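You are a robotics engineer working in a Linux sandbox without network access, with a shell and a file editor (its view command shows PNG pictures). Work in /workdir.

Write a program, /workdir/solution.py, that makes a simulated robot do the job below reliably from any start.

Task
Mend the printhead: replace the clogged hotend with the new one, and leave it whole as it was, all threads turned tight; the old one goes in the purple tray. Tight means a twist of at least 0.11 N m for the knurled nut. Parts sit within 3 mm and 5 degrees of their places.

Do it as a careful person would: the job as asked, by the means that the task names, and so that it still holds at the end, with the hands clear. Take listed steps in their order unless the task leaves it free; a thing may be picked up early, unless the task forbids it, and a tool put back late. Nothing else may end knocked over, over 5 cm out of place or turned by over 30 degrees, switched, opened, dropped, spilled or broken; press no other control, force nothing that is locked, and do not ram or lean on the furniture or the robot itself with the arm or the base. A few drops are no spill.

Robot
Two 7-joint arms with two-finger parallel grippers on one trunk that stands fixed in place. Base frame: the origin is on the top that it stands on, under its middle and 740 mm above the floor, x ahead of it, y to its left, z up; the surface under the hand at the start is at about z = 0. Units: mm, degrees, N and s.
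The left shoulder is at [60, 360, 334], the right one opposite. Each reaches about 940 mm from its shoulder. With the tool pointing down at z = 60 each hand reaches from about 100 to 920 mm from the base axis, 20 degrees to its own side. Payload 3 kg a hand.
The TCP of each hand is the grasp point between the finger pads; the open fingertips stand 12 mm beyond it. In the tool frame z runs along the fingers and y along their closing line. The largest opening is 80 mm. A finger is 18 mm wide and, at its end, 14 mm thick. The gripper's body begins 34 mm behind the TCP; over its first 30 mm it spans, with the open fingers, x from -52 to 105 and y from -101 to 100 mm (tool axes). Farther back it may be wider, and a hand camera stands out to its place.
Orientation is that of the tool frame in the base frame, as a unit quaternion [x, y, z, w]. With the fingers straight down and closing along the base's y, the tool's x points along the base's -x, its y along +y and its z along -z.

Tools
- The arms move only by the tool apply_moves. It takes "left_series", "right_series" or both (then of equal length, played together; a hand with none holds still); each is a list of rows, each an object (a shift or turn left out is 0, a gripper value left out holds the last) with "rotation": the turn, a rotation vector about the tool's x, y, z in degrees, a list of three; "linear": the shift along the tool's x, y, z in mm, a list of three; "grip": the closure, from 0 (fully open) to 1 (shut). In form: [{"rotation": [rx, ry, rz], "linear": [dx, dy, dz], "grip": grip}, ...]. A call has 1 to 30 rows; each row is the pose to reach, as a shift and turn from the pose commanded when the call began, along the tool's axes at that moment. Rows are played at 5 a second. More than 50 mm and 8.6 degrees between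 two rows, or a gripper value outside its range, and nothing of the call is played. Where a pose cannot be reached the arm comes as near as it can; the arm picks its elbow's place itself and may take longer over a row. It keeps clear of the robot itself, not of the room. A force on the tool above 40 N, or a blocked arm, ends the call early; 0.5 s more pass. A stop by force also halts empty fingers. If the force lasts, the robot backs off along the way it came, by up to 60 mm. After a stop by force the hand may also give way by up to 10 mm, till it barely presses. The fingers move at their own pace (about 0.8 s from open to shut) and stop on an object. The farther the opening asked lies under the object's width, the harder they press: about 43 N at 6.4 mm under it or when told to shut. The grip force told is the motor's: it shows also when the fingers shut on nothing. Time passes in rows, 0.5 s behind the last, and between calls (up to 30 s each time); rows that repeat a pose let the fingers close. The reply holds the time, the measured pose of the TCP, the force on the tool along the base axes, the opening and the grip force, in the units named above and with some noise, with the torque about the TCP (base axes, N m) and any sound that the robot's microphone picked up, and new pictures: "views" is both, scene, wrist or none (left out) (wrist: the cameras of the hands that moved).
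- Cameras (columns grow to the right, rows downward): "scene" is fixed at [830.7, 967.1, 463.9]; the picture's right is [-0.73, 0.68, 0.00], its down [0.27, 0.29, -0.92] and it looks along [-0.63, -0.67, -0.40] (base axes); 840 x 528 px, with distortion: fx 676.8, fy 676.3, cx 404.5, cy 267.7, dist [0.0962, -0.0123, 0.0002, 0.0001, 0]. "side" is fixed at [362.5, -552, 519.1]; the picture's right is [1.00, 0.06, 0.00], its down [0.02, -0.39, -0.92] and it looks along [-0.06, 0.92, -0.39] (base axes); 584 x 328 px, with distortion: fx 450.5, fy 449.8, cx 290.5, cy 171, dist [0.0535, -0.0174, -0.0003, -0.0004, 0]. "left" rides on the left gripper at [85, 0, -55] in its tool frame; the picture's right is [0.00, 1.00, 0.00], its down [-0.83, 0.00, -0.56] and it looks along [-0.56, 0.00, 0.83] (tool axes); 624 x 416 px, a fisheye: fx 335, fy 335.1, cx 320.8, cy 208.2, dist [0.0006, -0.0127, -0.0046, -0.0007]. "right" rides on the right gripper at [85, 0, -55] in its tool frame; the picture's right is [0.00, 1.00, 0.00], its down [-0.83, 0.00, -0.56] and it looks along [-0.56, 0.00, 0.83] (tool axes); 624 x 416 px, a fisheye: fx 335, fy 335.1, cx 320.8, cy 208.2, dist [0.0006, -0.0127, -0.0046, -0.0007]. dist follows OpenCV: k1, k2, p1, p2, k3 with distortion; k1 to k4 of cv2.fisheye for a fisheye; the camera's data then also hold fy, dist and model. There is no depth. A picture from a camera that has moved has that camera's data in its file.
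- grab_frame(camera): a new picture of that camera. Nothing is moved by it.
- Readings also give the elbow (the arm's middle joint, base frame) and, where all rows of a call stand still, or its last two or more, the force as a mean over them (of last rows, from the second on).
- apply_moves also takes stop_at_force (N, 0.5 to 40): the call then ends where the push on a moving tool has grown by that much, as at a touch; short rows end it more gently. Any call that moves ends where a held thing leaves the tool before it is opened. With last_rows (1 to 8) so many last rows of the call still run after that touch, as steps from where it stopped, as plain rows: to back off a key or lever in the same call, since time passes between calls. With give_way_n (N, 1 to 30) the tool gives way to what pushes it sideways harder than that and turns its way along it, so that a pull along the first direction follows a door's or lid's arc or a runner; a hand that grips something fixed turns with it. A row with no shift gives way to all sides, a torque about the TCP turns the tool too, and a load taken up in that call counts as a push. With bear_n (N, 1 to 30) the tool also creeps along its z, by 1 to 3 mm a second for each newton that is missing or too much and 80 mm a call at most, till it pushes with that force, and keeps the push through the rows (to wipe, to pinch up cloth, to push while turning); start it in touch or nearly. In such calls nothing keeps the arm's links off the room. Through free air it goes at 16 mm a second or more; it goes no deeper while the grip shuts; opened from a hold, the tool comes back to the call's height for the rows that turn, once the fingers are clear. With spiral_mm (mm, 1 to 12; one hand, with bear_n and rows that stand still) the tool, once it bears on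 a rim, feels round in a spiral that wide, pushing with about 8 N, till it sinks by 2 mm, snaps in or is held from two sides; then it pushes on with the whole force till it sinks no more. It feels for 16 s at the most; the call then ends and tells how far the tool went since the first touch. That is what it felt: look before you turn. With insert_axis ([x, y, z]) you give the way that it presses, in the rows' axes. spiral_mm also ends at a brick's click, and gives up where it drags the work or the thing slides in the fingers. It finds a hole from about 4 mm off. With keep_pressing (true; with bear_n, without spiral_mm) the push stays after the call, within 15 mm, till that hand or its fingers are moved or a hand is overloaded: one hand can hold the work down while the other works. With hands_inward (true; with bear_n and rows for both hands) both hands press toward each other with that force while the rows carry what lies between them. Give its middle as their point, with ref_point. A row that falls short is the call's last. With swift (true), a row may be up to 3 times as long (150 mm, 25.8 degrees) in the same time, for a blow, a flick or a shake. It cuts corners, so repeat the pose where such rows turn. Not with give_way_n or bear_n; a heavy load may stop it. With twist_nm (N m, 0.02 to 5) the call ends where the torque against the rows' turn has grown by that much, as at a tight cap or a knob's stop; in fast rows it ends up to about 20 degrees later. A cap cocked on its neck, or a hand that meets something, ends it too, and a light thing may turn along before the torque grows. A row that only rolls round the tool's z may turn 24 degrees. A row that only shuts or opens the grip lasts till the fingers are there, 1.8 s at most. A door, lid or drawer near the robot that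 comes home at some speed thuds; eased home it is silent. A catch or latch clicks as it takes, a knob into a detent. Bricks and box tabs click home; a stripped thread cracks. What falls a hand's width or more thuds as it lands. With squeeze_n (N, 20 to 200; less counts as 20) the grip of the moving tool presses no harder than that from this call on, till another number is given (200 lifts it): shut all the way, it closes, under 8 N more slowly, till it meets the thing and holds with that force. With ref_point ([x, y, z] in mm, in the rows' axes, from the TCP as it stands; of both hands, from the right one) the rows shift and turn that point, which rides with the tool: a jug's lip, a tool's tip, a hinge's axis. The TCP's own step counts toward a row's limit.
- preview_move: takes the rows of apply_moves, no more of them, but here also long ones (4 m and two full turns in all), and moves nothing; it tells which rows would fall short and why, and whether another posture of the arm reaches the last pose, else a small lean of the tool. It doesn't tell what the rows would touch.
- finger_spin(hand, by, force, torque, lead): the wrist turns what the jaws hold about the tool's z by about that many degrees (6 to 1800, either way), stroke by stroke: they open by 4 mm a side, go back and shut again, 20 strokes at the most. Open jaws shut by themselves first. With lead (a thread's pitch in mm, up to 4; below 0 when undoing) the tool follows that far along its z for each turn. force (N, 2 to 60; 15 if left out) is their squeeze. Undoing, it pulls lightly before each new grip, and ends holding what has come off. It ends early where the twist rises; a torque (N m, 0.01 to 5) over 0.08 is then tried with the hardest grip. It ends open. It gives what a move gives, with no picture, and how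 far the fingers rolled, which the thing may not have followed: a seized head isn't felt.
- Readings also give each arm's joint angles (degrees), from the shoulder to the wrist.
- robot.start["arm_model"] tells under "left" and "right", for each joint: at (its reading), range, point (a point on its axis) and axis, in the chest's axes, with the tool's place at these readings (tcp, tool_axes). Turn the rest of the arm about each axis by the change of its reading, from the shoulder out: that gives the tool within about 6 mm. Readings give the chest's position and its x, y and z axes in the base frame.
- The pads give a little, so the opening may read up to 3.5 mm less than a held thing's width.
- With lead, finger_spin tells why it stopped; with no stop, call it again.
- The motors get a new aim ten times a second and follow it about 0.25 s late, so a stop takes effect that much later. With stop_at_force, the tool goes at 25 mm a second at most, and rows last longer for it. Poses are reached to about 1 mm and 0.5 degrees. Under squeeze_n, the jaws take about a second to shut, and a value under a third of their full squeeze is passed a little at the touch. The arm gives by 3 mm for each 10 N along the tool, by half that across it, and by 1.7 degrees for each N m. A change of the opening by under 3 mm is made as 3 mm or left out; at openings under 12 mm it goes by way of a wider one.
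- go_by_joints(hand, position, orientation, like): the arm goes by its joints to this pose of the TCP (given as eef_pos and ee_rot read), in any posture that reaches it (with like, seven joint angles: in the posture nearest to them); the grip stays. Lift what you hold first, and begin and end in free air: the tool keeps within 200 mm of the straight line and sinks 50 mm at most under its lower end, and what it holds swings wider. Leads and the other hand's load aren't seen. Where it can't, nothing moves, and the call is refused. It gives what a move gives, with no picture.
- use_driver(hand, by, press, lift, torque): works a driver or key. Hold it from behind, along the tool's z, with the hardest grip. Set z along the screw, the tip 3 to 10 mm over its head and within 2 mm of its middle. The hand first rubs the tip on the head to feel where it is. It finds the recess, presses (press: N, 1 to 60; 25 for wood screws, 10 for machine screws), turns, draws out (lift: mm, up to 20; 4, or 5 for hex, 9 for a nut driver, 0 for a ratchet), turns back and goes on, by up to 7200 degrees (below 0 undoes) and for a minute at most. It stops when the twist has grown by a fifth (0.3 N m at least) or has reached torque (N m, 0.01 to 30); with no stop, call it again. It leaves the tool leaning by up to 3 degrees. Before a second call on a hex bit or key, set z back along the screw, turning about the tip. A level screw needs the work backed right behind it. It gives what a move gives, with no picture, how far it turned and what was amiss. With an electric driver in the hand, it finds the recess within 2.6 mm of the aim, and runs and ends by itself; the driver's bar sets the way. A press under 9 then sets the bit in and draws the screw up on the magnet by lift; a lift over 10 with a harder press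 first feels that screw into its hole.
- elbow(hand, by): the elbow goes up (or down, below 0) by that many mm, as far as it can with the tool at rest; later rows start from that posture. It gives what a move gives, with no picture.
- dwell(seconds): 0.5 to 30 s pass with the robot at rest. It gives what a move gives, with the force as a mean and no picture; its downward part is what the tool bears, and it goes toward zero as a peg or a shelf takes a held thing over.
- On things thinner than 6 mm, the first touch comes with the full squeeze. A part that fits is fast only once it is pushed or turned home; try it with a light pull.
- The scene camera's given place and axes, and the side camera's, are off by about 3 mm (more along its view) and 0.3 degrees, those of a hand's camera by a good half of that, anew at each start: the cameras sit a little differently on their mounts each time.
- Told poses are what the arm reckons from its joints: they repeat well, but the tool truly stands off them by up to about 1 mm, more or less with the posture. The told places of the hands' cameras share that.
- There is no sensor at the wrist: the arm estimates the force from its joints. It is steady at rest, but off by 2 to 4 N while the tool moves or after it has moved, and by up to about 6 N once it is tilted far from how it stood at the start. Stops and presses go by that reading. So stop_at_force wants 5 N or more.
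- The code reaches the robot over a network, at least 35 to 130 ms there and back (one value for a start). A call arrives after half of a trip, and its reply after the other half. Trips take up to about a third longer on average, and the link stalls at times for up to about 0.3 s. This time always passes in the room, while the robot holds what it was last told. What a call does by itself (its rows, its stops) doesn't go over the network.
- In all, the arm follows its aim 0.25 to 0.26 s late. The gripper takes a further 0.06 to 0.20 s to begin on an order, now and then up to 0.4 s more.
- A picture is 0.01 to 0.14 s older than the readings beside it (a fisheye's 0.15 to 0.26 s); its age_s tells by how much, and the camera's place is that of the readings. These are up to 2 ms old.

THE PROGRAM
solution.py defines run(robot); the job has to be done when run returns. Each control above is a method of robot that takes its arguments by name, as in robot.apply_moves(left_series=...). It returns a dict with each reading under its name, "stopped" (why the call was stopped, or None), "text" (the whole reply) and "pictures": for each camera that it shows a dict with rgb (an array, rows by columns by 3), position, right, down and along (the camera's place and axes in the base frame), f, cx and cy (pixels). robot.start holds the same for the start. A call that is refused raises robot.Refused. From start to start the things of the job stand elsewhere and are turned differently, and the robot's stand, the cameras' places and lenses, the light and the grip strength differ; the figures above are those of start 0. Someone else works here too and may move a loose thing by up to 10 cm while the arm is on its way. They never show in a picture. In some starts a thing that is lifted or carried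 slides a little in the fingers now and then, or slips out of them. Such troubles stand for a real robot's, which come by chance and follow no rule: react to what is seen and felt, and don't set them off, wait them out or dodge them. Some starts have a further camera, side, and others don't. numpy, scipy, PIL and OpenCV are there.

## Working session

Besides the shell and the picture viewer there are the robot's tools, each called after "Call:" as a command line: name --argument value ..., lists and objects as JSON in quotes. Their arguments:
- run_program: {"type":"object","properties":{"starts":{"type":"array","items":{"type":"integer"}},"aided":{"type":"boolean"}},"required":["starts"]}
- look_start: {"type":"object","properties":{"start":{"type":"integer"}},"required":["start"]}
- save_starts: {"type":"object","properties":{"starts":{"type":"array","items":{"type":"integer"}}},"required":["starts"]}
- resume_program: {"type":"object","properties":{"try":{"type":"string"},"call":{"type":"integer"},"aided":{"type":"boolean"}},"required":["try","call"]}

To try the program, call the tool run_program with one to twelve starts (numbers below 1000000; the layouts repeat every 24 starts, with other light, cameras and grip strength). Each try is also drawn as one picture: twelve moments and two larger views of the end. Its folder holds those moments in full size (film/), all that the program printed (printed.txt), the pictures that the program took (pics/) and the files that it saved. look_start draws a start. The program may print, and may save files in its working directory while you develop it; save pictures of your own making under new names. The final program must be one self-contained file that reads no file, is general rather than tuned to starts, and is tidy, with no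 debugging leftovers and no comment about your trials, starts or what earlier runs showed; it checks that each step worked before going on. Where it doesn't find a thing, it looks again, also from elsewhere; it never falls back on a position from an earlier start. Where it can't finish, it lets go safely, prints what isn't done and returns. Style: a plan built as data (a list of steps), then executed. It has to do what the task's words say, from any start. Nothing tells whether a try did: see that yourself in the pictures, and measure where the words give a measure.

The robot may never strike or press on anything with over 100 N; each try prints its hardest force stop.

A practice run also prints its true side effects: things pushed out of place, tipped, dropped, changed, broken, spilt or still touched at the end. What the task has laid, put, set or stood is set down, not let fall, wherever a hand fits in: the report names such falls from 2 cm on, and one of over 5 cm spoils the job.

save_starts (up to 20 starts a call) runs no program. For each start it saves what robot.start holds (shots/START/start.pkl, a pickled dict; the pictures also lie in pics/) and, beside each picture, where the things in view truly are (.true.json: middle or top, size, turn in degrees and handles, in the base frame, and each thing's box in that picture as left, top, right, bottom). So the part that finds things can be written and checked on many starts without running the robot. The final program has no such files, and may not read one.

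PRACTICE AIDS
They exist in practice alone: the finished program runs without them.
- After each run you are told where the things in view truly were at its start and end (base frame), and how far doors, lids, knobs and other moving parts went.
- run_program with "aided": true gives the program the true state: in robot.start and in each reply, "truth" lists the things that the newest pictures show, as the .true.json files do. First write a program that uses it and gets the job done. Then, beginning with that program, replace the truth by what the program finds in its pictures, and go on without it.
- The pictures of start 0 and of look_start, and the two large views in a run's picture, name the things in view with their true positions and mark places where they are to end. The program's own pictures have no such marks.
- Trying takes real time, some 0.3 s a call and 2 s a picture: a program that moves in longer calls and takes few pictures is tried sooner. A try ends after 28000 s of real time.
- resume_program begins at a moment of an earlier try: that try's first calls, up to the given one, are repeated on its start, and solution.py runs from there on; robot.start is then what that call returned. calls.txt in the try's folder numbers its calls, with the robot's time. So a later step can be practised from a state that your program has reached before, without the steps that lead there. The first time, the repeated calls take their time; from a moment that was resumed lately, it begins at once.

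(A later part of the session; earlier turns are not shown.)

```bash
cd /workdir; cat src/a_geometry.py src/b_shapes.py src/c_things.py
```

```text
"""Replace the clogged hotend of a printhead and put the head together again.

Units are mm, degrees and N. A pose is a 4 x 4 matrix in the base frame. Each thing has its own
frame, with the origin under its middle; on the head, +y points from the nozzle to the motor.
"""
import itertools
import re
from collections import namedtuple

import cv2
import numpy as np
from numpy.linalg import inv, norm
from scipy import ndimage
from scipy.spatial.transform import Rotation


class Trouble(Exception):
    """A step has not worked."""


# ------------------------------------------------------------------------------------ geometry

UP = np.array([0., 0., 1.])


def pose(x=0., y=0., z=0., rx=0., ry=0., rz=0.):
    """A shift and a rotation vector as a matrix."""
    matrix = np.eye(4)
    matrix[:3, :3] = Rotation.from_rotvec([rx, ry, rz], degrees=True).as_matrix()
    matrix[:3, 3] = x, y, z
    return matrix


def raised(matrix, by):
    return pose(z=by) @ matrix


def motion(start, end):
    """The shift and the rotation vector from one pose to another, in the axes of the first."""
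    step = inv(start) @ end
    return np.r_[step[:3, 3], Rotation.from_matrix(step[:3, :3]).as_rotvec(degrees=True)]


def line(start, end, step):
    """Poses along the straight way, at most `step` mm and 8 degrees apart."""
    way = motion(start, end)
    count = int(max(norm(way[:3]) / step, norm(way[3:]) / 8)) + 1
    return [start @ pose(*way * (k + 1) / count) for k in range(count)]


def carry(matrix, points):
    return np.asarray(points, float) @ matrix[:3, :3].T + matrix[:3, 3]


def unit(vectors):
    return vectors / (norm(vectors, axis=-1, keepdims=True) + 1e-12)


def dot(a, b):
    return (a * b).sum(-1)


def circle(degrees):
    return np.stack([np.cos(np.radians(degrees)), np.sin(np.radians(degrees))], -1)


def yaw_of(matrix):
    return np.degrees(np.arctan2(-matrix[0, 1], matrix[1, 1]))


def wrap(degrees, period=360.):
    return (degrees + period / 2) % period - period / 2


def level(matrix, z):
    """The pose with the same place and heading that stands upright at height `z`."""
    return pose(*matrix[:2, 3], z, rz=yaw_of(matrix))


# -------------------------------------------------------------------------------------- shapes

def beyond(a, b):
    """Signed distance from a square edge, given those from its two faces."""
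    return np.sqrt(np.maximum(a, 0) ** 2 + np.maximum(b, 0) ** 2) + np.minimum(np.maximum(a, b), 0)


class Solid:
    """A prism with rounded corners, so a box or a cylinder, that stands on the z axis of `frame`.

    `edges` names those of its edges that show well in a picture: t(op), b(ottom) and s(ides).
    """

    def __init__(self, colour, half_x, half_y, corner, bottom, top, frame, edges):
        self.colour, self.frame, self.edges = colour, frame, edges
        self.core, self.corner = np.array([half_x, half_y]) - corner, corner
        self.bottom, self.top = bottom, top
        outward = circle(np.arange(2.5, 360, 5))
        self.rim = np.sign(outward) * self.core + corner * outward

    def placed(self, frame):
        return Solid(self.colour, *(self.core + self.corner), self.corner, self.bottom, self.top,
                     frame @ self.frame, self.edges)

    def distance(self, points):
        """Signed distance of points from the surface."""
        x, y, z = np.moveaxis((points - self.frame[:3, 3]) @ self.frame[:3, :3], -1, 0)
        side = beyond(np.abs(x) - self.core[0], np.abs(y) - self.core[1]) - self.corner
        return beyond(side, np.maximum(self.bottom - z, z - self.top))

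    def slabs(self):
        """Pairs of parallel planes, just under the surface: normal, low and high offset."""
        outward = circle(np.arange(0, 180, 22.5))
        reach = np.abs(outward) @ self.core + .98 * self.corner - .2
        normals = np.r_[np.c_[outward, 0 * reach], [UP]] @ self.frame[:3, :3].T
        shift = normals @ self.frame[:3, 3]
        return np.c_[normals, np.r_[-reach, self.bottom + .2] + shift, np.r_[reach, self.top - .2] + shift]

    def end_edges(self):
        """Points on the two end faces' outlines, each with its direction."""
        loop = np.r_[self.rim, self.rim[:1]]
        run = np.r_[0, np.cumsum(norm(np.diff(loop, axis=0), axis=1))]
        count = 2 * int(np.clip(run[-1] / 5.5, 8, 32))
        at = (np.arange(count) + .25) / count * run[-1]
        points = np.c_[np.interp(at, run, loop[:, 0]), np.interp(at, run, loop[:, 1])]
        along = np.c_[unit(np.diff(loop, axis=0))[np.searchsorted(run, at) - 1], 0 * at]
        return [np.c_[carry(self.frame, np.c_[points, z + 0 * at]), along @ self.frame[:3, :3].T]
                for key, z in (('t', self.top), ('b', self.bottom)) if key in self.edges]

    def side_edges(self, eye):
        """Points on the two lines where the side wall ends as seen from `eye`."""
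        eye = carry(inv(self.frame), eye)[:2]
        rays = self.rim - eye
        bearing = np.arctan2(rays @ [eye[1], -eye[0]], -rays @ eye)
        count = int(np.clip((self.top - self.bottom) / 3, 1, 8))
        heights = self.bottom + (np.arange(count) + .5) / count * (self.top - self.bottom)
        points = [[*self.rim[k], z] for k in (bearing.argmin(), bearing.argmax()) for z in heights]
        return np.c_[carry(self.frame, points), np.tile(self.frame[:3, 2], (len(points), 1))]


def box(colour, half_x, y0, y1, bottom, top, x=0., corner=0., edges='tbs'):
    return Solid(colour, half_x, (y1 - y0) / 2, corner, bottom, top, pose(x, (y0 + y1) / 2), edges)


def post(colour, radius, bottom, top, x=0., y=0., edges='tbs'):
    return Solid(colour, radius, radius, radius, bottom, top, pose(x, y), edges)


def ring(radius, z, x=0., y=0., colour=None):
    """The rim of a hole or of a flat mark."""
    return post(colour, radius, z - .41, z, x, y, 't')


def barrel(colour, radius, y0, y1, edges='tbs'):
    """A cylinder on the axis of a hotend."""
    return Solid(colour, radius, radius, radius, y0, y1, pose(z=11, rx=-90), edges)


class Shape:
    """Solids that belong together, and further lines that are drawn on them."""

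    def __init__(self, solids, lines=np.zeros((0, 6))):
        self.solids, self.lines = solids, lines
        self.slabs = np.array([solid.slabs() for solid in solids if solid.top - solid.bottom > .5])
        self.fixed_edges = np.vstack([lines] + [edge for solid in solids for edge in solid.end_edges()])

    def placed(self, frame):
        lines = np.c_[carry(frame, self.lines[:, :3]), self.lines[:, 3:] @ frame[:3, :3].T]
        return Shape([solid.placed(frame) for solid in self.solids], lines)

    def joined(self, other):
        return Shape(self.solids + other.solids, np.r_[self.lines, other.lines])

    def distance(self, points):
        return np.min([solid.distance(points) for solid in self.solids if solid.top - solid.bottom > .5], 0)

    def hides(self, points, eye):
        normals = self.slabs[..., :3]
        start, slope = normals @ points.T, normals @ (eye - points).T + 1e-9
        low, high = (self.slabs[..., 3:4] - start) / slope, (self.slabs[..., 4:] - start) / slope
        enter, leave = np.minimum(low, high).max(1), np.maximum(low, high).min(1)
        return (np.maximum(enter, 0) < np.minimum(leave, 1)).any(0)

    def edges(self, eye):
        """The edge points that are seen from `eye`, each with its direction."""
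        edges = np.vstack([self.fixed_edges] + [s.side_edges(eye) for s in self.solids if 's' in s.edges])
        return edges[~self.hides(edges[:, :3], eye)]


# -------------------------------------------------------------------------------------- things

STUDS = ((-20, 20), (20, -20))
STUD_TOP = 101
PITCH = .7
THREAD = 4.3  # how far a nut rises till it is free


def polyline(corners, count):
    corners = np.array(corners, float)
    return np.array([[*(a + share * (b - a)), *unit(b - a)]
                     for a, b in zip(corners, corners[1:]) for share in (np.arange(count) + .5) / count])


def carriage_shape():
    solids = [box('dark', 57.7, -53.7, 101.7, 0, 13, corner=8.5, edges='tb'),
              box('green', 30.5, -32, 92, 24, 31, edges=''),
              box('green', 26, -32, -14, 31, 45, edges=''), box('green', 26, 14, 26, 31, 45, edges=''),
              box('pale', 21, 45, 87, 31, 66, corner=5.3, edges='t'), ring(8.87, 66, y=66), ring(5.5, 66, y=66)]
    solids += [ring(2.57, 67, x, 66 + y) for x in (-15.46, 15.46) for y in (-15.46, 15.46)]
    return Shape(solids + [post(None, 2, 45, STUD_TOP, x, y, '') for x, y in STUDS])


def plate_shape(colour, half, height, rings=(), lines=np.zeros((0, 6))):
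    holes = [ring(2.28, height, x, y) for x in (-20, 20) for y in (-20, 20)]
    return Shape([box(colour, half, -half, half, 0, height, corner=3.1), *holes, *rings], lines)


def honeycomb():
    cells = [8.59 * np.array([a + b / 2, .866 * b]) for a in range(-2, 3) for b in range(-2, 3) if abs(a + b) < 3]
    return np.array([[*(cell + 3.25 * n), 7.9, -n[1], n[0], 0] for cell in cells for n in circle(np.arange(0, 360, 60))])


def bridge_shape(colour, front, gap, arch, horns=()):
    """A bar on two legs, with a hole through each leg."""
    solids = [box(colour, 26, front, 6, arch, 13.7, edges='ts'), ring(2.39, 13.7, -20), ring(2.39, 13.7, 20)]
    solids += [box(colour, (26 - gap) / 2, front, 6, 0, arch, x=side * (26 + gap) / 2, edges='bs') for side in (-1, 1)]
    lines = [polyline([(-gap, y, arch), (gap, y, arch)], 6) for y in (front, 6)]
    lines += [polyline([(side * x, y, 10.8) for x, y in horns], 2) for side in (-1, 1) if horns]
    return Shape(solids, np.vstack(lines))


def hotend_shape(colour):
    return Shape([box(colour, 9.3, -27.5, -16.3, 1, 21.6, corner=.8), barrel('steel', 10.7, -12.2, 12.85),
                  barrel('steel', 7.75, 14, 17.8, 'ts'), barrel('steel', 5, 17.8, 23.8, ''),
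                  barrel('steel', 7.8, 23.8, 27.8)])


# A way in which a thing can lie. `bulk` encloses it, `period` is the turn after which it looks the
# same, and `grips` are where the fingers can close on it: (turn about z, y of the middle, width).
Side = namedtuple('Side', 'shape bulk period grips')


def tipped(upright, angle, period, spin=0., grips=()):
    """The side that a thing lies on after a turn by `spin` about its z and then by `angle` about x."""
    solid = upright.bulk.solids[0]
    middle = carry(solid.frame, [0, 0, solid.top / 2])
    turn = pose(rx=90 * round(angle / 90)) @ pose(rz=spin)
    x, y, z = np.abs(turn[:3, :3] @ [*solid.core + solid.corner, solid.top / 2])
    shape = upright.shape.placed(pose(z=z, rx=angle) @ pose(rz=spin) @ pose(*-middle))
    return Side(shape, Shape([box(None, x, -y, y, 0, 2 * z)]), period, [*grips, (0, 0, 2 * x)])


class Thing:
    """A thing of the job, and where it is known to be: on the table, on the head or in a hand.

    `seat` is its pose on the head, `grip_height` that of the TCP when it is taken from there or
    brought there, and `tips` describe the other sides that it can lie on after a fall.
    """

    def __init__(self, name, shape, bulk, period, grips=(), tips=(), grip_height=14., seat=None):
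        self.name, self.grip_height, self.seat = name, grip_height, seat
        self.upright = Side(shape, Shape(bulk), period, grips)
        self.sides = [self.upright] + [tipped(self.upright, *tip) for tip in tips]
        self.radius = max(norm(carry(s.frame, np.c_[s.rim, 0 * s.rim[:, 0]]), axis=1).max() for s in bulk)
        self.holder = self.offset = None
        self.lost, self.fallen = True, False
        self.lay(self.upright)

    def lay(self, side):
        self.side, (self.shape, self.bulk, self.period, self.grips) = side, side
        self.width, self.height = side.grips[0][2] if side.grips else 0, side.bulk.solids[0].top

    @property
    def place(self):
        return self.holder.place @ self.offset if self.holder else self.offset

    def put(self, place, holder=None):
        self.holder, self.offset, self.lost = holder, inv(holder.place) @ place if holder else place, False

    def lose(self):
        """Take note that the thing has to be looked for, round the place where it was."""
        self.put(level(self.place, 0))
        self.lost, self.fallen = True, bool(self.grips)

    def grasp(self, turn=0., y=0., lean=0., tilt=0.):
        """A deep grasp on the table, in the thing's frame; at turn 0 the camera is on its +y side.

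        The hand leans about the fingers' closing line, away from the camera, and tilts along it.
        """
        tool = pose(0, y, self.height / 2, rz=turn - 90) @ pose(rx=tilt) @ pose(ry=180 + lean) @ pose(z=-5)
        tips = carry(tool, [(x, side * (self.width / 2 + 16), 12) for x in (-9, 9) for side in (-1, 1)])
        return raised(tool, max(1.5 - tips[:, 2].min(), 0))

    def square_grasp(self, turn):
        """The upright grasp that also serves on the head."""
        return pose(0, self.grips[0][1], self.grip_height, rz=turn - 90) @ pose(ry=180)

    def distance(self, points):
        return self.bulk.distance(carry(inv(self.place), points))


def plate(name, shape, half, height, period, seat):
    return Thing(name, shape, [box(None, half, -half, half, 0, height)], period,
                 [(turn, 0, 2 * half) for turn in (0, 90)], [(90, 360), (180, period)], seat=pose(z=seat))


def hotend(name, colour):
    grips = [(0, 0, 22), (0, 8, 22), (0, -23, 19)]
    tips = [(97, 360, spin, [(90, 0, 22)]) for spin in (90, -90)]
    return Thing(name, hotend_shape(colour), [box(None, 11, -35, 28, 0, 22)], 360, grips, tips, 21.5, pose(0, .4, 34))


def knurled_nut(name, stud):
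    shape = Shape([post('brass', 8.65, 3, 11.85), post('brass', 5, 0, 3, edges='b'), ring(2.15, 11.85), ring(2.15, 0)])
    return Thing(name, shape, [post(None, 9, 0, 12)], 0, [(0, 0, 18)], [(90, 360), (180, 0)], seat=pose(*stud, 92))


def make_things():
    clamp = bridge_shape('blue', -6, 9, 8.25)
    duct = bridge_shape('orange', -16, 11.7, 11.6, ((25.5, -16), (15.7, -23.8), (7.3, -23.8), (11.7, -16)))
    shroud = plate_shape('green', 26.45, 9.5, [ring(19, 9.5, colour='wood')])
    fan = plate_shape('black', 24.85, 14.65, [ring(23.5, 14.65), ring(9.1, 14.6, colour='brass')])
    things = [
        Thing('carriage', carriage_shape(),
              [box(None, 58, -54, 102, 0, 13), box(None, 31, -45, 92, 0, 67), box(None, 29, -29, 29, 0, 104)], 360),
        Thing('tray', Shape([box('purple', 70, -55, 55, 0, 27, corner=12, edges='t')]),
              [box(None, 70, -55, 55, 0, 28, corner=12)], 180),
        hotend('new hotend', 'red'),
        hotend('old hotend', 'black'),
        Thing('clamp', clamp, [box(None, 26, -6, 6, 0, 14)], 180, [(0, 0, 52), (90, 0, 12)],
              [(90, 360), (180, 180)], 17.5, pose(0, 20, 45)),
        Thing('duct', duct, [box(None, 26, -24, 6, 0, 14)], 360, [(0, -3, 52)],
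              [(90, 360, 180), (180, 360, 180)], 17.5, pose(0, -20, 45)),
        plate('shroud', shroud, 26.5, 10, 90, 59),
        plate('fan', fan, 25, 15, 90, 69),
        plate('grille', plate_shape('pale', 25, 7.9, lines=honeycomb()), 25, 8, 180, 84),
        knurled_nut('rear nut', STUDS[0]),
        knurled_nut('front nut', STUDS[1]),
    ]
    return {thing.name: thing for thing in things}
```

```bash
cd /workdir; cat src/d_vision.py src/e_kinematics.py src/f_room.py
```

```text
# -------------------------------------------------------------------------------------- vision

CAMERA = pose(85, 0, -55, rz=90) @ pose(rx=-34.2)
FINGER_LINE = .69  # below this share of its height, a picture shows the hand itself

# Log red over green, log green over blue and log brightness, each less that of the wooden top:
# the usual value and its spread.
COLOURS = {
    'wood': ((0, -.01, -.1), (.045, .08, .5)),
    'pale': ((-.12, -.18, -.1), (.05, .06, .5)),
    'steel': ((-.15, -.29, -.5), (.06, .08, .45)),
    'dark': ((-.18, -.32, -1.2), (.07, .09, .45)),
    'black': ((-.14, -.28, -1.85), (.09, .12, .55)),
    'green': ((-.26, -.14, -.85), (.08, .1, .5)),
    'brass': ((.09, .6, -.5), (.1, .22, .65)),
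    'blue': ((-.57, -.87, -.6), (.17, .22, .6)),
    'orange': ((.5, .5, -.5), (.16, .24, .6)),
    'red': ((.76, -.05, -.75), (.2, .17, .6)),
    'purple': ((.28, -1.1, -.6), (.19, .3, .6)),
}


def gripper(opening):
    """Fingers and palm in the tool frame."""
    solids = [box(None, 24, -103, 103, -100, -33)]
    for side in (-1, 1):
        for half_x, inner, outer, back, front in ((11, 1.5, 17, -9, 14), (13, 2, 32, -40, -8)):
            solids.append(box(None, half_x, *sorted(side * (opening / 2 + np.array([inner, outer]))), back, front))
    return Shape(solids)


class View:
    """One picture of a hand camera, with the pose of the tool that took it."""

    def __init__(self, picture, tcp, opening, mount):
        self.picture, self.mount = picture, mount
        self.tool = pose(*tcp)
        self.tool[:3, :3] = np.array([picture['right'], picture['down'], picture['along']]).T @ CAMERA[:3, :3].T
        self.image = cv2.GaussianBlur(picture['rgb'].astype(np.float32), (0, 0), .6)
        self.blinds = [(gripper(opening), self.tool)]
        logs = np.log(cv2.GaussianBlur(self.image, (0, 0), .8) + 8)
        self.tones = np.dstack([logs[..., 0] - logs[..., 1], logs[..., 1] - logs[..., 2], logs.mean(2)])
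        some = self.tones[::3, ::3].reshape(-1, 3)
        wood = some[((some > (.07, .2, 4.5)) & (some < (.27, .46, 6))).all(1)]
        self.tones -= np.median(wood, axis=0) if len(wood) > .02 * len(some) else (.15, .32, 4.9)

    @property
    def eye(self):
        return (self.tool @ self.mount)[:3, 3]

    def project(self, points, correction=np.eye(4)):
        local = carry(inv(self.tool @ self.mount @ correction), points)
        radius = np.hypot(local[..., 0], local[..., 1]) + 1e-9
        angle = np.minimum(np.arctan2(radius, local[..., 2]), 1.3)
        bent = angle * np.polyval([*self.picture['dist'][::-1], 1], angle * angle) / radius
        p = self.picture
        return local[..., :2] * bent[..., None] * [p['f'], p['fy']] + [p['cx'], p['cy']]

    def shows(self, points):
        pixels = self.project(points)
        seen = ((pixels > 5) & (pixels < np.array(self.image.shape[1::-1]) - 6)).all(-1)
        for shape, place in self.blinds:
            seen &= ~shape.hides(carry(inv(place), points), carry(inv(place), self.eye))
        return seen

    def silhouette(self, solids):
        mask = np.zeros(self.image.shape[:2], np.uint8)
        for solid in solids:
            heights = np.linspace(solid.bottom, solid.top, 6)
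            outline = carry(solid.frame, [(*point, z) for point in solid.rim[::4] for z in heights])
            outline = outline[carry(inv(self.tool @ self.mount), outline)[:, 2] > 30]
            if len(outline):
                cv2.fillConvexPoly(mask, cv2.convexHull(self.project(outline).astype(np.int32)), 1)
        return mask

    def likeness(self, colour):
        usual, spread = np.array(COLOURS[colour], np.float32)
        return np.exp(-.35 * (((self.tones - usual) / spread) ** 2).sum(2))

    def spread_out(self, image, grid):
        """The image's values where a grid of points shows in it, and how well each point is seen."""
        rows, columns = image.shape
        clear = np.ones((rows, columns), np.float32)
        clear[int(FINGER_LINE * rows):] = 0
        pixels = self.project(grid).astype(np.float32)
        values, seen = (cv2.remap(layer, pixels[..., 0], pixels[..., 1], cv2.INTER_LINEAR) for layer in (image, clear))
        rays = self.eye - grid
        return values, seen * np.maximum(rays[..., 2], 0) ** 2 / dot(rays, rays) ** 2

    def contrast(self, pixels, normals, offsets):
        """How fast the colour changes along each normal, at offsets half a pixel apart."""
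        steps = np.r_[offsets[0] - .5, offsets, offsets[-1] + .5]
        profile = 0
        for aside in (-.7, 0, .7):
            at = (pixels + aside * normals[:, ::-1] * [1, -1])[:, None] + steps[:, None] * normals[:, None]
            at = at.astype(np.float32)
            profile = profile + cv2.remap(self.image, at[..., 0], at[..., 1], cv2.INTER_CUBIC) / 3
        return norm(profile[:, 2:] - profile[:, :-2], axis=2)


def sight(view, shape, place, free):
    """Where the shape's edges should show, their normals, and how they move with each unknown."""
    edges = shape.edges(carry(inv(place), view.eye))
    edges = edges[view.shows(carry(place, edges[:, :3]))]
    points = carry(place, edges[:, :3])
    pixels = view.project(points)
    normals = unit(view.project(carry(place, edges[:, :3] + .2 * edges[:, 3:])) - pixels)[:, ::-1] * [1, -1]
    slopes = []
    for k in free:
        nudge = pose(*np.eye(6)[k % 6] * .01)
        moved = view.project(carry(place @ nudge, edges[:, :3])) if k < 6 else view.project(points, nudge)
        slopes.append(dot(moved - pixels, normals) / .01)
    return pixels, normals, np.array(slopes).T


def snap(views, shape, guess, spans):
    """The pose within `spans` of the guess at which most edges meet a contrast, and its score."""
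    free = np.flatnonzero(spans)
    total, count, trials = 0, 0, None
    for view in views:
        pixels, normals, slopes = sight(view, shape, guess, free)
        if len(pixels) < 10:
            continue
        if trials is None:
            travel = np.percentile(np.abs(slopes), 80, axis=0) * np.array(spans)[free]
            trials = np.array(list(itertools.product(*(
                np.linspace(-span, span, 2 * int(np.clip(far / 1.3, 1, 11)) + 1)
                for span, far in zip(np.array(spans)[free], travel)))), np.float32)
        reach = int(np.abs(slopes).max(0) @ np.array(spans)[free]) + 6
        contrast = np.sqrt(view.contrast(pixels, normals, np.arange(-reach, reach + .1, .5)))
        ridge = ndimage.gaussian_filter1d(contrast, 1) - ndimage.gaussian_filter1d(contrast, 7)
        index = np.rint(2 * (trials @ slopes.T.astype(np.float32) + reach)).astype(int)
        total = total + np.minimum(ridge, 1.5)[np.arange(len(pixels)), index].sum(1)
        count += len(pixels)
    if not count:
        return guess, 0.
    step = np.zeros(6)
    step[free] = trials[total.argmax()]
    return guess @ pose(*step), total.max() / count


def fit(views, shape, guess, slack):
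    """Lay the shape's edges on those in the pictures; returns the pose and the share that agrees.

    `slack` is how far each of the pose's six numbers may be off the guess; with six more numbers,
    the camera's place on its mount is found as well.
    """
    slack = np.array(slack, float)
    free = np.flatnonzero(slack)
    place, moved, share = guess, np.zeros(len(free)), 0.
    for reach in (3.5, 2.5, 2, 1.5, 1.5):
        offsets = np.arange(-reach - .5, reach + .6, .5)
        slopes, misses, strengths = [], [], []
        for view in views:
            pixels, normals, slope = sight(view, shape, place, free)
            if len(pixels) < 10:
                continue
            contrast = view.contrast(pixels, normals, offsets)
            before, middle, after = contrast[:, :-2], contrast[:, 1:-1], contrast[:, 2:]
            peaks = (middle >= before) * (middle > after) * middle
            best = np.arange(len(pixels)), (peaks * np.exp(-.8 * (offsets[1:-1] / reach) ** 2)).argmax(1)
            bend = np.minimum((before - 2 * middle + after)[best], -1e-6)
            slopes.append(slope)
            misses.append(offsets[1:-1][best[1]] + np.clip(.25 * (before - after)[best] / bend, -.25, .25))
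            strengths.append(np.clip((peaks[best] - 3) / 10, 0, 1))
        if not slopes:
            return guess, 0.
        slope, miss, strength = np.vstack(slopes), np.hstack(misses), np.hstack(strengths)
        change, prior = np.zeros(len(free)), slack[free] ** -2
        for _ in range(8):
            weight = 4 * strength / (1 + (4 * (miss - slope @ change) / reach) ** 2) ** 2
            change = np.linalg.solve(np.diag(prior) + slope.T @ (slope * weight[:, None]),
                                     slope.T @ (weight * miss) - prior * moved)
        moved += change
        step = np.zeros(12)
        step[free] = change
        place = place @ pose(*step[:6])
        for view in views:
            view.mount = view.mount @ pose(*step[6:])
        share = ((np.abs(miss - slope @ change) < .7) & (strength > .15)).mean()
    return place, share


def ground(low, high, step, z=0.):
    """A level grid of points."""
    x, y = np.meshgrid(np.arange(low[0], high[0], step), np.arange(low[1], high[1], step), indexing='ij')
    return np.dstack([x, y, np.full(x.shape, z)])


def colour_marks(shape):
    """Points on top of a shape and round it, grouped by their colour and height."""
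    corners = np.vstack([carry(s.frame, np.c_[s.rim, np.full(len(s.rim), z)])
                         for s in shape.solids for z in (s.bottom, s.top)])
    low, high = corners.min(0), corners.max(0)
    step = np.sqrt(np.prod((high - low)[:2])) / 9
    points = ground(low + step / 2, high, step).reshape(-1, 3)
    owners = [None] * len(points)
    for solid in shape.solids:
        middle = carry(solid.frame, [0, 0, (solid.top + solid.bottom) / 2])
        top = middle[2] + (solid.top - solid.bottom) / 2 * abs(solid.frame[2, 2])
        for k in np.flatnonzero(solid.distance(points + middle * UP) < 0):
            if solid.colour and (owners[k] is None or top >= owners[k][1] - .5):
                owners[k] = solid.colour, round(top)
    marks = {owner: points[[o == owner for o in owners], :2] for owner in set(owners) if owner}
    outward = circle(np.arange(0, 360, 15))
    marks['wood', 4] = (low + high)[:2] / 2 + np.clip(1.4 * outward, -1, 1) * ((high - low)[:2] / 2 + 9)
    return marks


def colour_scores(views, shape, middle, span, step, period):
    """How well a shape's colours show round a point: the places, the headings, and a score for each pair."""
    low, high = middle[:2] - span, middle[:2] + span
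    marks = colour_marks(shape)
    rim = int(max(norm(points, axis=1).max() for points in marks.values()) / step) + 2
    maps = {}
    for colour in {colour for colour, _ in marks}:
        layers = [view.likeness(colour) for view in views]
        for height in (height for other, height in marks if other == colour):
            grid = ground(low - rim * step, high + rim * step, step, height)
            values, weights = np.array([v.spread_out(layer, grid) for v, layer in zip(views, layers)]).swapaxes(0, 1)
            maps[colour, height] = ((values * weights).sum(0) / (weights.sum(0) + 1e-9)).astype(np.float32)
    rows, columns = grid.shape[0] - 2 * rim, grid.shape[1] - 2 * rim
    yaws, scores = np.arange(0, max(period, 1), 10), []
    for yaw in yaws:
        logs = []
        for key, points in marks.items():
            cells = rim + np.rint(points @ pose(rz=yaw)[:2, :2].T / step).astype(int)
            logs.append(np.log(sum(maps[key][i:i + rows, j:j + columns] for i, j in cells) / len(cells) + .03))
        scores.append(np.exp(np.average(logs, axis=0, weights=[len(points) ** .5 for points in marks.values()])))
    return grid[rim:-rim, rim:-rim], yaws, np.array(scores)


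def search(views, shape, middle, span, step, period):
    """The likeliest places of a shape on the table, by its colours: (score, pose), best first."""
    places, yaws, scores = colour_scores(views, shape, middle, span, step, period)
    scores, turns, found = scores.max(0), scores.argmax(0), []
    for _ in range(3):
        best = np.unravel_index(scores.argmax(), scores.shape)
        found.append((scores[best], pose(*places[best], rz=yaws[turns[best]])))
        scores[norm(places - places[best], axis=2) < 40] = 0
    return found


# ---------------------------------------------------------------------------------- kinematics

# The right arm; the left one is its mirror image.
SHOULDER = np.array([60., -360., 334.])
MIRROR = {'right': np.array([1., 1., 1.]), 'left': np.array([1., -1., 1.])}
LOWEST, HIGHEST = np.array([[-164, -99, -164, 6, -164, -33, -209], [164, 99, 164, 174, 164, 179, 119.]])
UPPER_ARM, FOREARM, ELBOW_OFFSET, WRIST_OFFSET, HAND_LENGTH = 316, 384, 82.5, 88, 207

# For each joint: its axis, its place on the link before, and balls (x, y, z, radius) that fill its own link.
LINKS = (
    ('z', (0, 0, 0), ((0, 0, -150, 58), (0, -36, -76, 60), (0, -72, 0, 57), (0, 0, 0, 57))),
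    ('y', (0, 0, 0), ((0, 72, 0, 57), (0, 36, 76, 60), (0, 0, 150, 58))),
    ('z', (0, 0, 0), ((0, 0, 220, 58), (41, 28, 268, 62), (ELBOW_OFFSET, 55, UPPER_ARM, 57))),
    ('y', (ELBOW_OFFSET, 0, UPPER_ARM), ((0, -55, 0, 57), (-41, -28, 50, 60), (-ELBOW_OFFSET, 0, 110, 58))),
    ('z', (-ELBOW_OFFSET, 0, FOREARM), ((0, 15, -205, 58), (0, 55, -135, 48), (0, 72, -65, 45), (0, 75, 0, 55))),
    ('y', (0, 0, 0), ((0, 0, 0, 50), (-WRIST_OFFSET, 0, -30, 47))),
    ('z', (-WRIST_OFFSET, 0, 0), ((0, 0, 65, 48),)),
)
RADII = [ball[3] for _, _, balls in LINKS for ball in balls]
TRUNK, FOLDING = 8, 15  # the balls before the first of these are the shoulder; those from the second on can meet it


def angle_about(axis, start, end):
    return np.degrees(np.arctan2(dot(np.cross(start, end), axis), dot(start, end)))


def postures(hand, tool, step=3.):
    """All joint angles that reach a pose, one row for each step of the last joint and each branch."""
    mirror = MIRROR[hand]
    axes = mirror[:, None] * tool[:3, :3] * mirror
    rolls = np.arange(LOWEST[6], HIGHEST[6], step)
    wrist_branch, shoulder_branch = np.repeat([[1, -1, 1, -1], [1, 1, -1, -1]], len(rolls), 1)[..., None]
    rolls = np.tile(rolls, 4)
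    outward = circle(180 - rolls) @ axes[:, :2].T
    sixth = np.cross(outward, axes[:, 2])
    span = mirror * tool[:3, 3] - HAND_LENGTH * axes[:, 2] - WRIST_OFFSET * outward - SHOULDER
    length, span = norm(span, axis=1, keepdims=True), unit(span)
    upper, lower = np.hypot(UPPER_ARM, ELBOW_OFFSET), np.hypot(FOREARM, ELBOW_OFFSET)
    with np.errstate(invalid='ignore'):
        at_wrist, at_shoulder = (np.arccos((length ** 2 + near ** 2 - far ** 2) / (2 * length * near))
                                 + np.arcsin(ELBOW_OFFSET / near) for near, far in ((lower, upper), (upper, lower)))
        flat = span - dot(span, sixth)[:, None] * sixth
        share = np.cos(at_wrist) / norm(flat, axis=1, keepdims=True)
        fifth = share * unit(flat) + wrist_branch * np.sqrt(1 - share ** 2) * np.cross(sixth, unit(flat))
    fourth = unit(np.cross(span, fifth))
    third = np.cos(at_shoulder) * span + np.sin(at_shoulder) * np.cross(span, fourth)
    second = shoulder_branch * unit(np.cross(UP, third))
    joints = np.c_[angle_about(UP, [0, 1, 0], second), angle_about(second, UP, third),
                   angle_about(third, second, fourth), np.degrees(at_wrist + at_shoulder),
                   angle_about(fifth, fourth, sixth), angle_about(sixth, fifth, axes[:, 2]), rolls]
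    return joints[((joints >= LOWEST) & (joints <= HIGHEST)).all(1)]


def skeleton(hand, joints):
    """For rows of joint angles: the poses of the tool, and the balls that fill the arm."""
    mirror, turn, origin, centres = MIRROR[hand], np.eye(3), SHOULDER, []
    for angles, (axis, offset, balls) in zip(joints.T, LINKS):
        origin = origin + turn @ offset
        turn = turn @ Rotation.from_euler(axis, angles[:, None], degrees=True).as_matrix()
        centres.append(origin[..., None, :] + np.array(balls)[:, :3] @ turn.swapaxes(1, 2))
    tools = np.tile(np.eye(4), (len(joints), 1, 1))
    tools[:, :3, :3] = mirror[:, None] * turn * mirror
    tools[:, :3, 3] = mirror * (origin + HAND_LENGTH * turn[..., 2])
    return tools, np.dstack([mirror * np.concatenate(centres, 1), np.tile(RADII, (len(joints), 1))])


def hand_balls(opening):
    """Balls that fill the wrist, the camera, the palm and, the last four, the fingers, in the tool frame."""
    balls = [(0, 0, -195, 46), (0, 0, -66, 32), (-38, 0, -80, 22), (50, 0, -80, 18), (90, 0, -60, 24)]
    for y, z, radius in ((42, -66, 32), (80, -78, 28), (84, -52, 20),
                         (opening / 2 + 17, -20, 15), (opening / 2 + 7, 1, 11)):
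        balls += [(0, y, z, radius), (0, -y, z, radius)]
    return np.array(balls, float)


def ball_gaps(some, others):
    """The free space between each of some balls and the nearest of the others."""
    some, others = some[..., :, None, :], others[..., None, :, :]
    return (norm(some[..., :3] - others[..., :3], axis=-1) - some[..., 3] - others[..., 3]).min(-1)


def outlook(hand, bearing, distance, height, pitch=0.):
    """The plain posture for a tool that looks down, at a bearing from its shoulder towards its own side."""
    shoulder = MIRROR[hand] * SHOULDER
    turn = pose(*shoulder[:2], height, rz=bearing * np.sign(shoulder[1]))
    joints = postures(hand, turn @ pose(distance, ry=180 + pitch), 1.)
    return joints[(joints ** 2 @ [.5, 0, 1, 0, 1, 0, 0]).argmin()]


def direct(hand, start, end):
    """Whether the tool keeps near the straight line while the joints go from one posture to another."""
    path = skeleton(hand, np.linspace(start, end, 15))[0][:, :3, 3]
    wide = norm(path - np.linspace(path[0], path[-1], 15), axis=1).max()
    return wide < 160 and path[:, 2].min() > path[[0, -1], 2].min() - 38


def strain(joints):
    """How awkward each posture is: twisted, or close to the end of a joint's range."""
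    room = np.minimum(joints - LOWEST, HIGHEST - joints)
    twist = np.abs(joints[:, 2]) / 60 + np.abs(joints[:, 4]) / 60
    return twist + (np.maximum(1 - room / [20, 20, 20, 10, 12, 8, 30], 0) ** 2).sum(1) * 6


# ---------------------------------------------------------------------------------------- room

def stand():
    """The arms' columns and the mast between them."""
    solids = [post(None, 46, 0, 90), box(None, 85, -32, 32, 85, 125, x=-20),
              Solid(None, 18, 18, 18, 0, 700, pose(0, 3, 100, ry=-10.3), '')]
    for y in (-360, 360):
        solids += [box(None, 113, y - 92, y + 92, 0, 40, x=20, corner=75), post(None, 82, 0, 230, 60, y),
                   post(None, 97, 70, 150, 60, y)]
    return Shape(solids)


def disc(radius):
    return cv2.getStructuringElement(cv2.MORPH_ELLIPSE, (2 * radius + 1, 2 * radius + 1))


class Room:
    """What stands on the table, apart from the things of the job, and where its top is bare."""

    LOW, HIGH, CELL, FINE, TALLEST, CLUTTER = np.array([-260, -960, 0]), np.array([1060, 960, 480]), 12, 4, 280, 45

    def __init__(self):
        self.stand = stand()
        self.columns = [post(None, 60, 0, 340, 60, y) for y in (-360, 360)]
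        axes = (np.arange(low, high, self.CELL) for low, high in zip(self.LOW, (*self.HIGH[:2], self.TALLEST)))
        self.voxels = np.stack(np.meshgrid(*axes, indexing='ij'), -1).astype(np.float32) + self.CELL / 2
        self.votes = np.zeros((3, *self.voxels.shape[:3]), np.float32)
        self.top = ground(self.LOW, self.HIGH, self.FINE)
        self.wood, self.weight = np.zeros((2, *self.top.shape[:2]))
        self.bare = np.zeros(self.top.shape[:2])
        self.fill(np.full(self.voxels.shape[:2], self.TALLEST))

    def fill(self, heights):
        free = heights[..., None] < np.arange(self.CELL / 2, self.HIGH[2], self.CELL)
        self.heights, self.field = heights, (ndimage.distance_transform_edt(free) - .5) * self.CELL

    def add(self, view, solids):
        """Carve away the space in front of the table tops and of the known `solids`."""
        red, green, bright = np.moveaxis(cv2.GaussianBlur(view.tones, (0, 0), .8), 2, 0)
        wood = (np.abs(red) < .075) & (green > -.1) & (green < .2) & (bright > -1.1)
        grey = (np.abs(red + .21) < .045) & (np.abs(green + .35) < .065) & (bright > -.45)
        card = (np.abs(red + .11) < .06) & (np.abs(green + .19) < .1) & ((bright > -.35) | (green > -.16))
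        wood, grey, card = (cv2.morphologyEx(mask.astype(np.uint8), cv2.MORPH_OPEN, disc(radius))
                            for mask, radius in ((wood, 2), (grey, 4), (card, 1)))
        empty = cv2.erode(wood | grey, disc(1)) | cv2.dilate(view.silhouette(solids), disc(4))
        telling = empty | (1 - cv2.dilate(view.silhouette(self.stand.solids + self.columns), disc(8)))
        telling[int(FINGER_LINE * len(telling)):] = 0
        layers = np.dstack([empty, telling, cv2.morphologyEx(card, cv2.MORPH_CLOSE, disc(12))]) * telling[..., None]
        pixels = view.project(self.voxels).reshape(len(self.voxels), -1, 2).astype(np.float32)
        votes = cv2.remap(layers, pixels, None, cv2.INTER_NEAREST).reshape(self.voxels.shape)
        self.votes += np.moveaxis(votes, 3, 0)
        values, weight = view.spread_out(wood.astype(np.float32), self.top)
        self.wood, self.weight = self.wood + values * weight, self.weight + weight

    def settle(self, solids):
        """Turn the votes into distances: low clutter counts, and tall cards that stand on the table."""
        self.bare = ndimage.distance_transform_edt(self.wood > .6 * self.weight + 1e-12) * self.FINE
        corners = cv2.convexHull(np.argwhere(self.bare > 40)[:, ::-1] * self.FINE // self.CELL)
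        table = cv2.dilate(cv2.fillConvexPoly(np.zeros(self.voxels.shape[:2], np.uint8), corners, 1), disc(3))
        (empty, looks, cards), heights = self.votes, self.voxels[..., 2]
        solid = (empty == 0) & (looks > 0)
        by_the_mast = (self.voxels[..., 0] < 110) & (np.abs(self.voxels[..., 1]) < 300)
        card = ndimage.binary_opening(solid & (cards > .55 * looks) & ~by_the_mast, np.ones((2, 2, 2)))
        labels = ndimage.label(card)[0]
        tall = (labels > 0) & np.isin(labels, labels[..., 0][table > 0])
        unseen = (empty == 0) & (looks < 2) & (heights > 2 * self.CLUTTER)
        tall = ndimage.binary_propagation(tall, np.ones((1, 1, 3)), tall | unseen)
        feet = self.voxels[:, :, 0]
        clear = (self.bare_radius(feet) > 16) | (Shape(solids).distance(feet) < 24)
        self.fill(((tall | (solid & (heights < self.CLUTTER))) * heights).max(2) * ~clear)

    def distance(self, points):
        index = np.moveaxis((points - self.LOW) / self.CELL - .5, -1, 0)
        return ndimage.map_coordinates(self.field, index, order=1, mode='nearest')

    def bare_radius(self, points):
        index = np.moveaxis((points[..., :2] - self.LOW[:2]) / self.FINE, -1, 0)
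        return ndimage.map_coordinates(self.bare, index, order=1)
```

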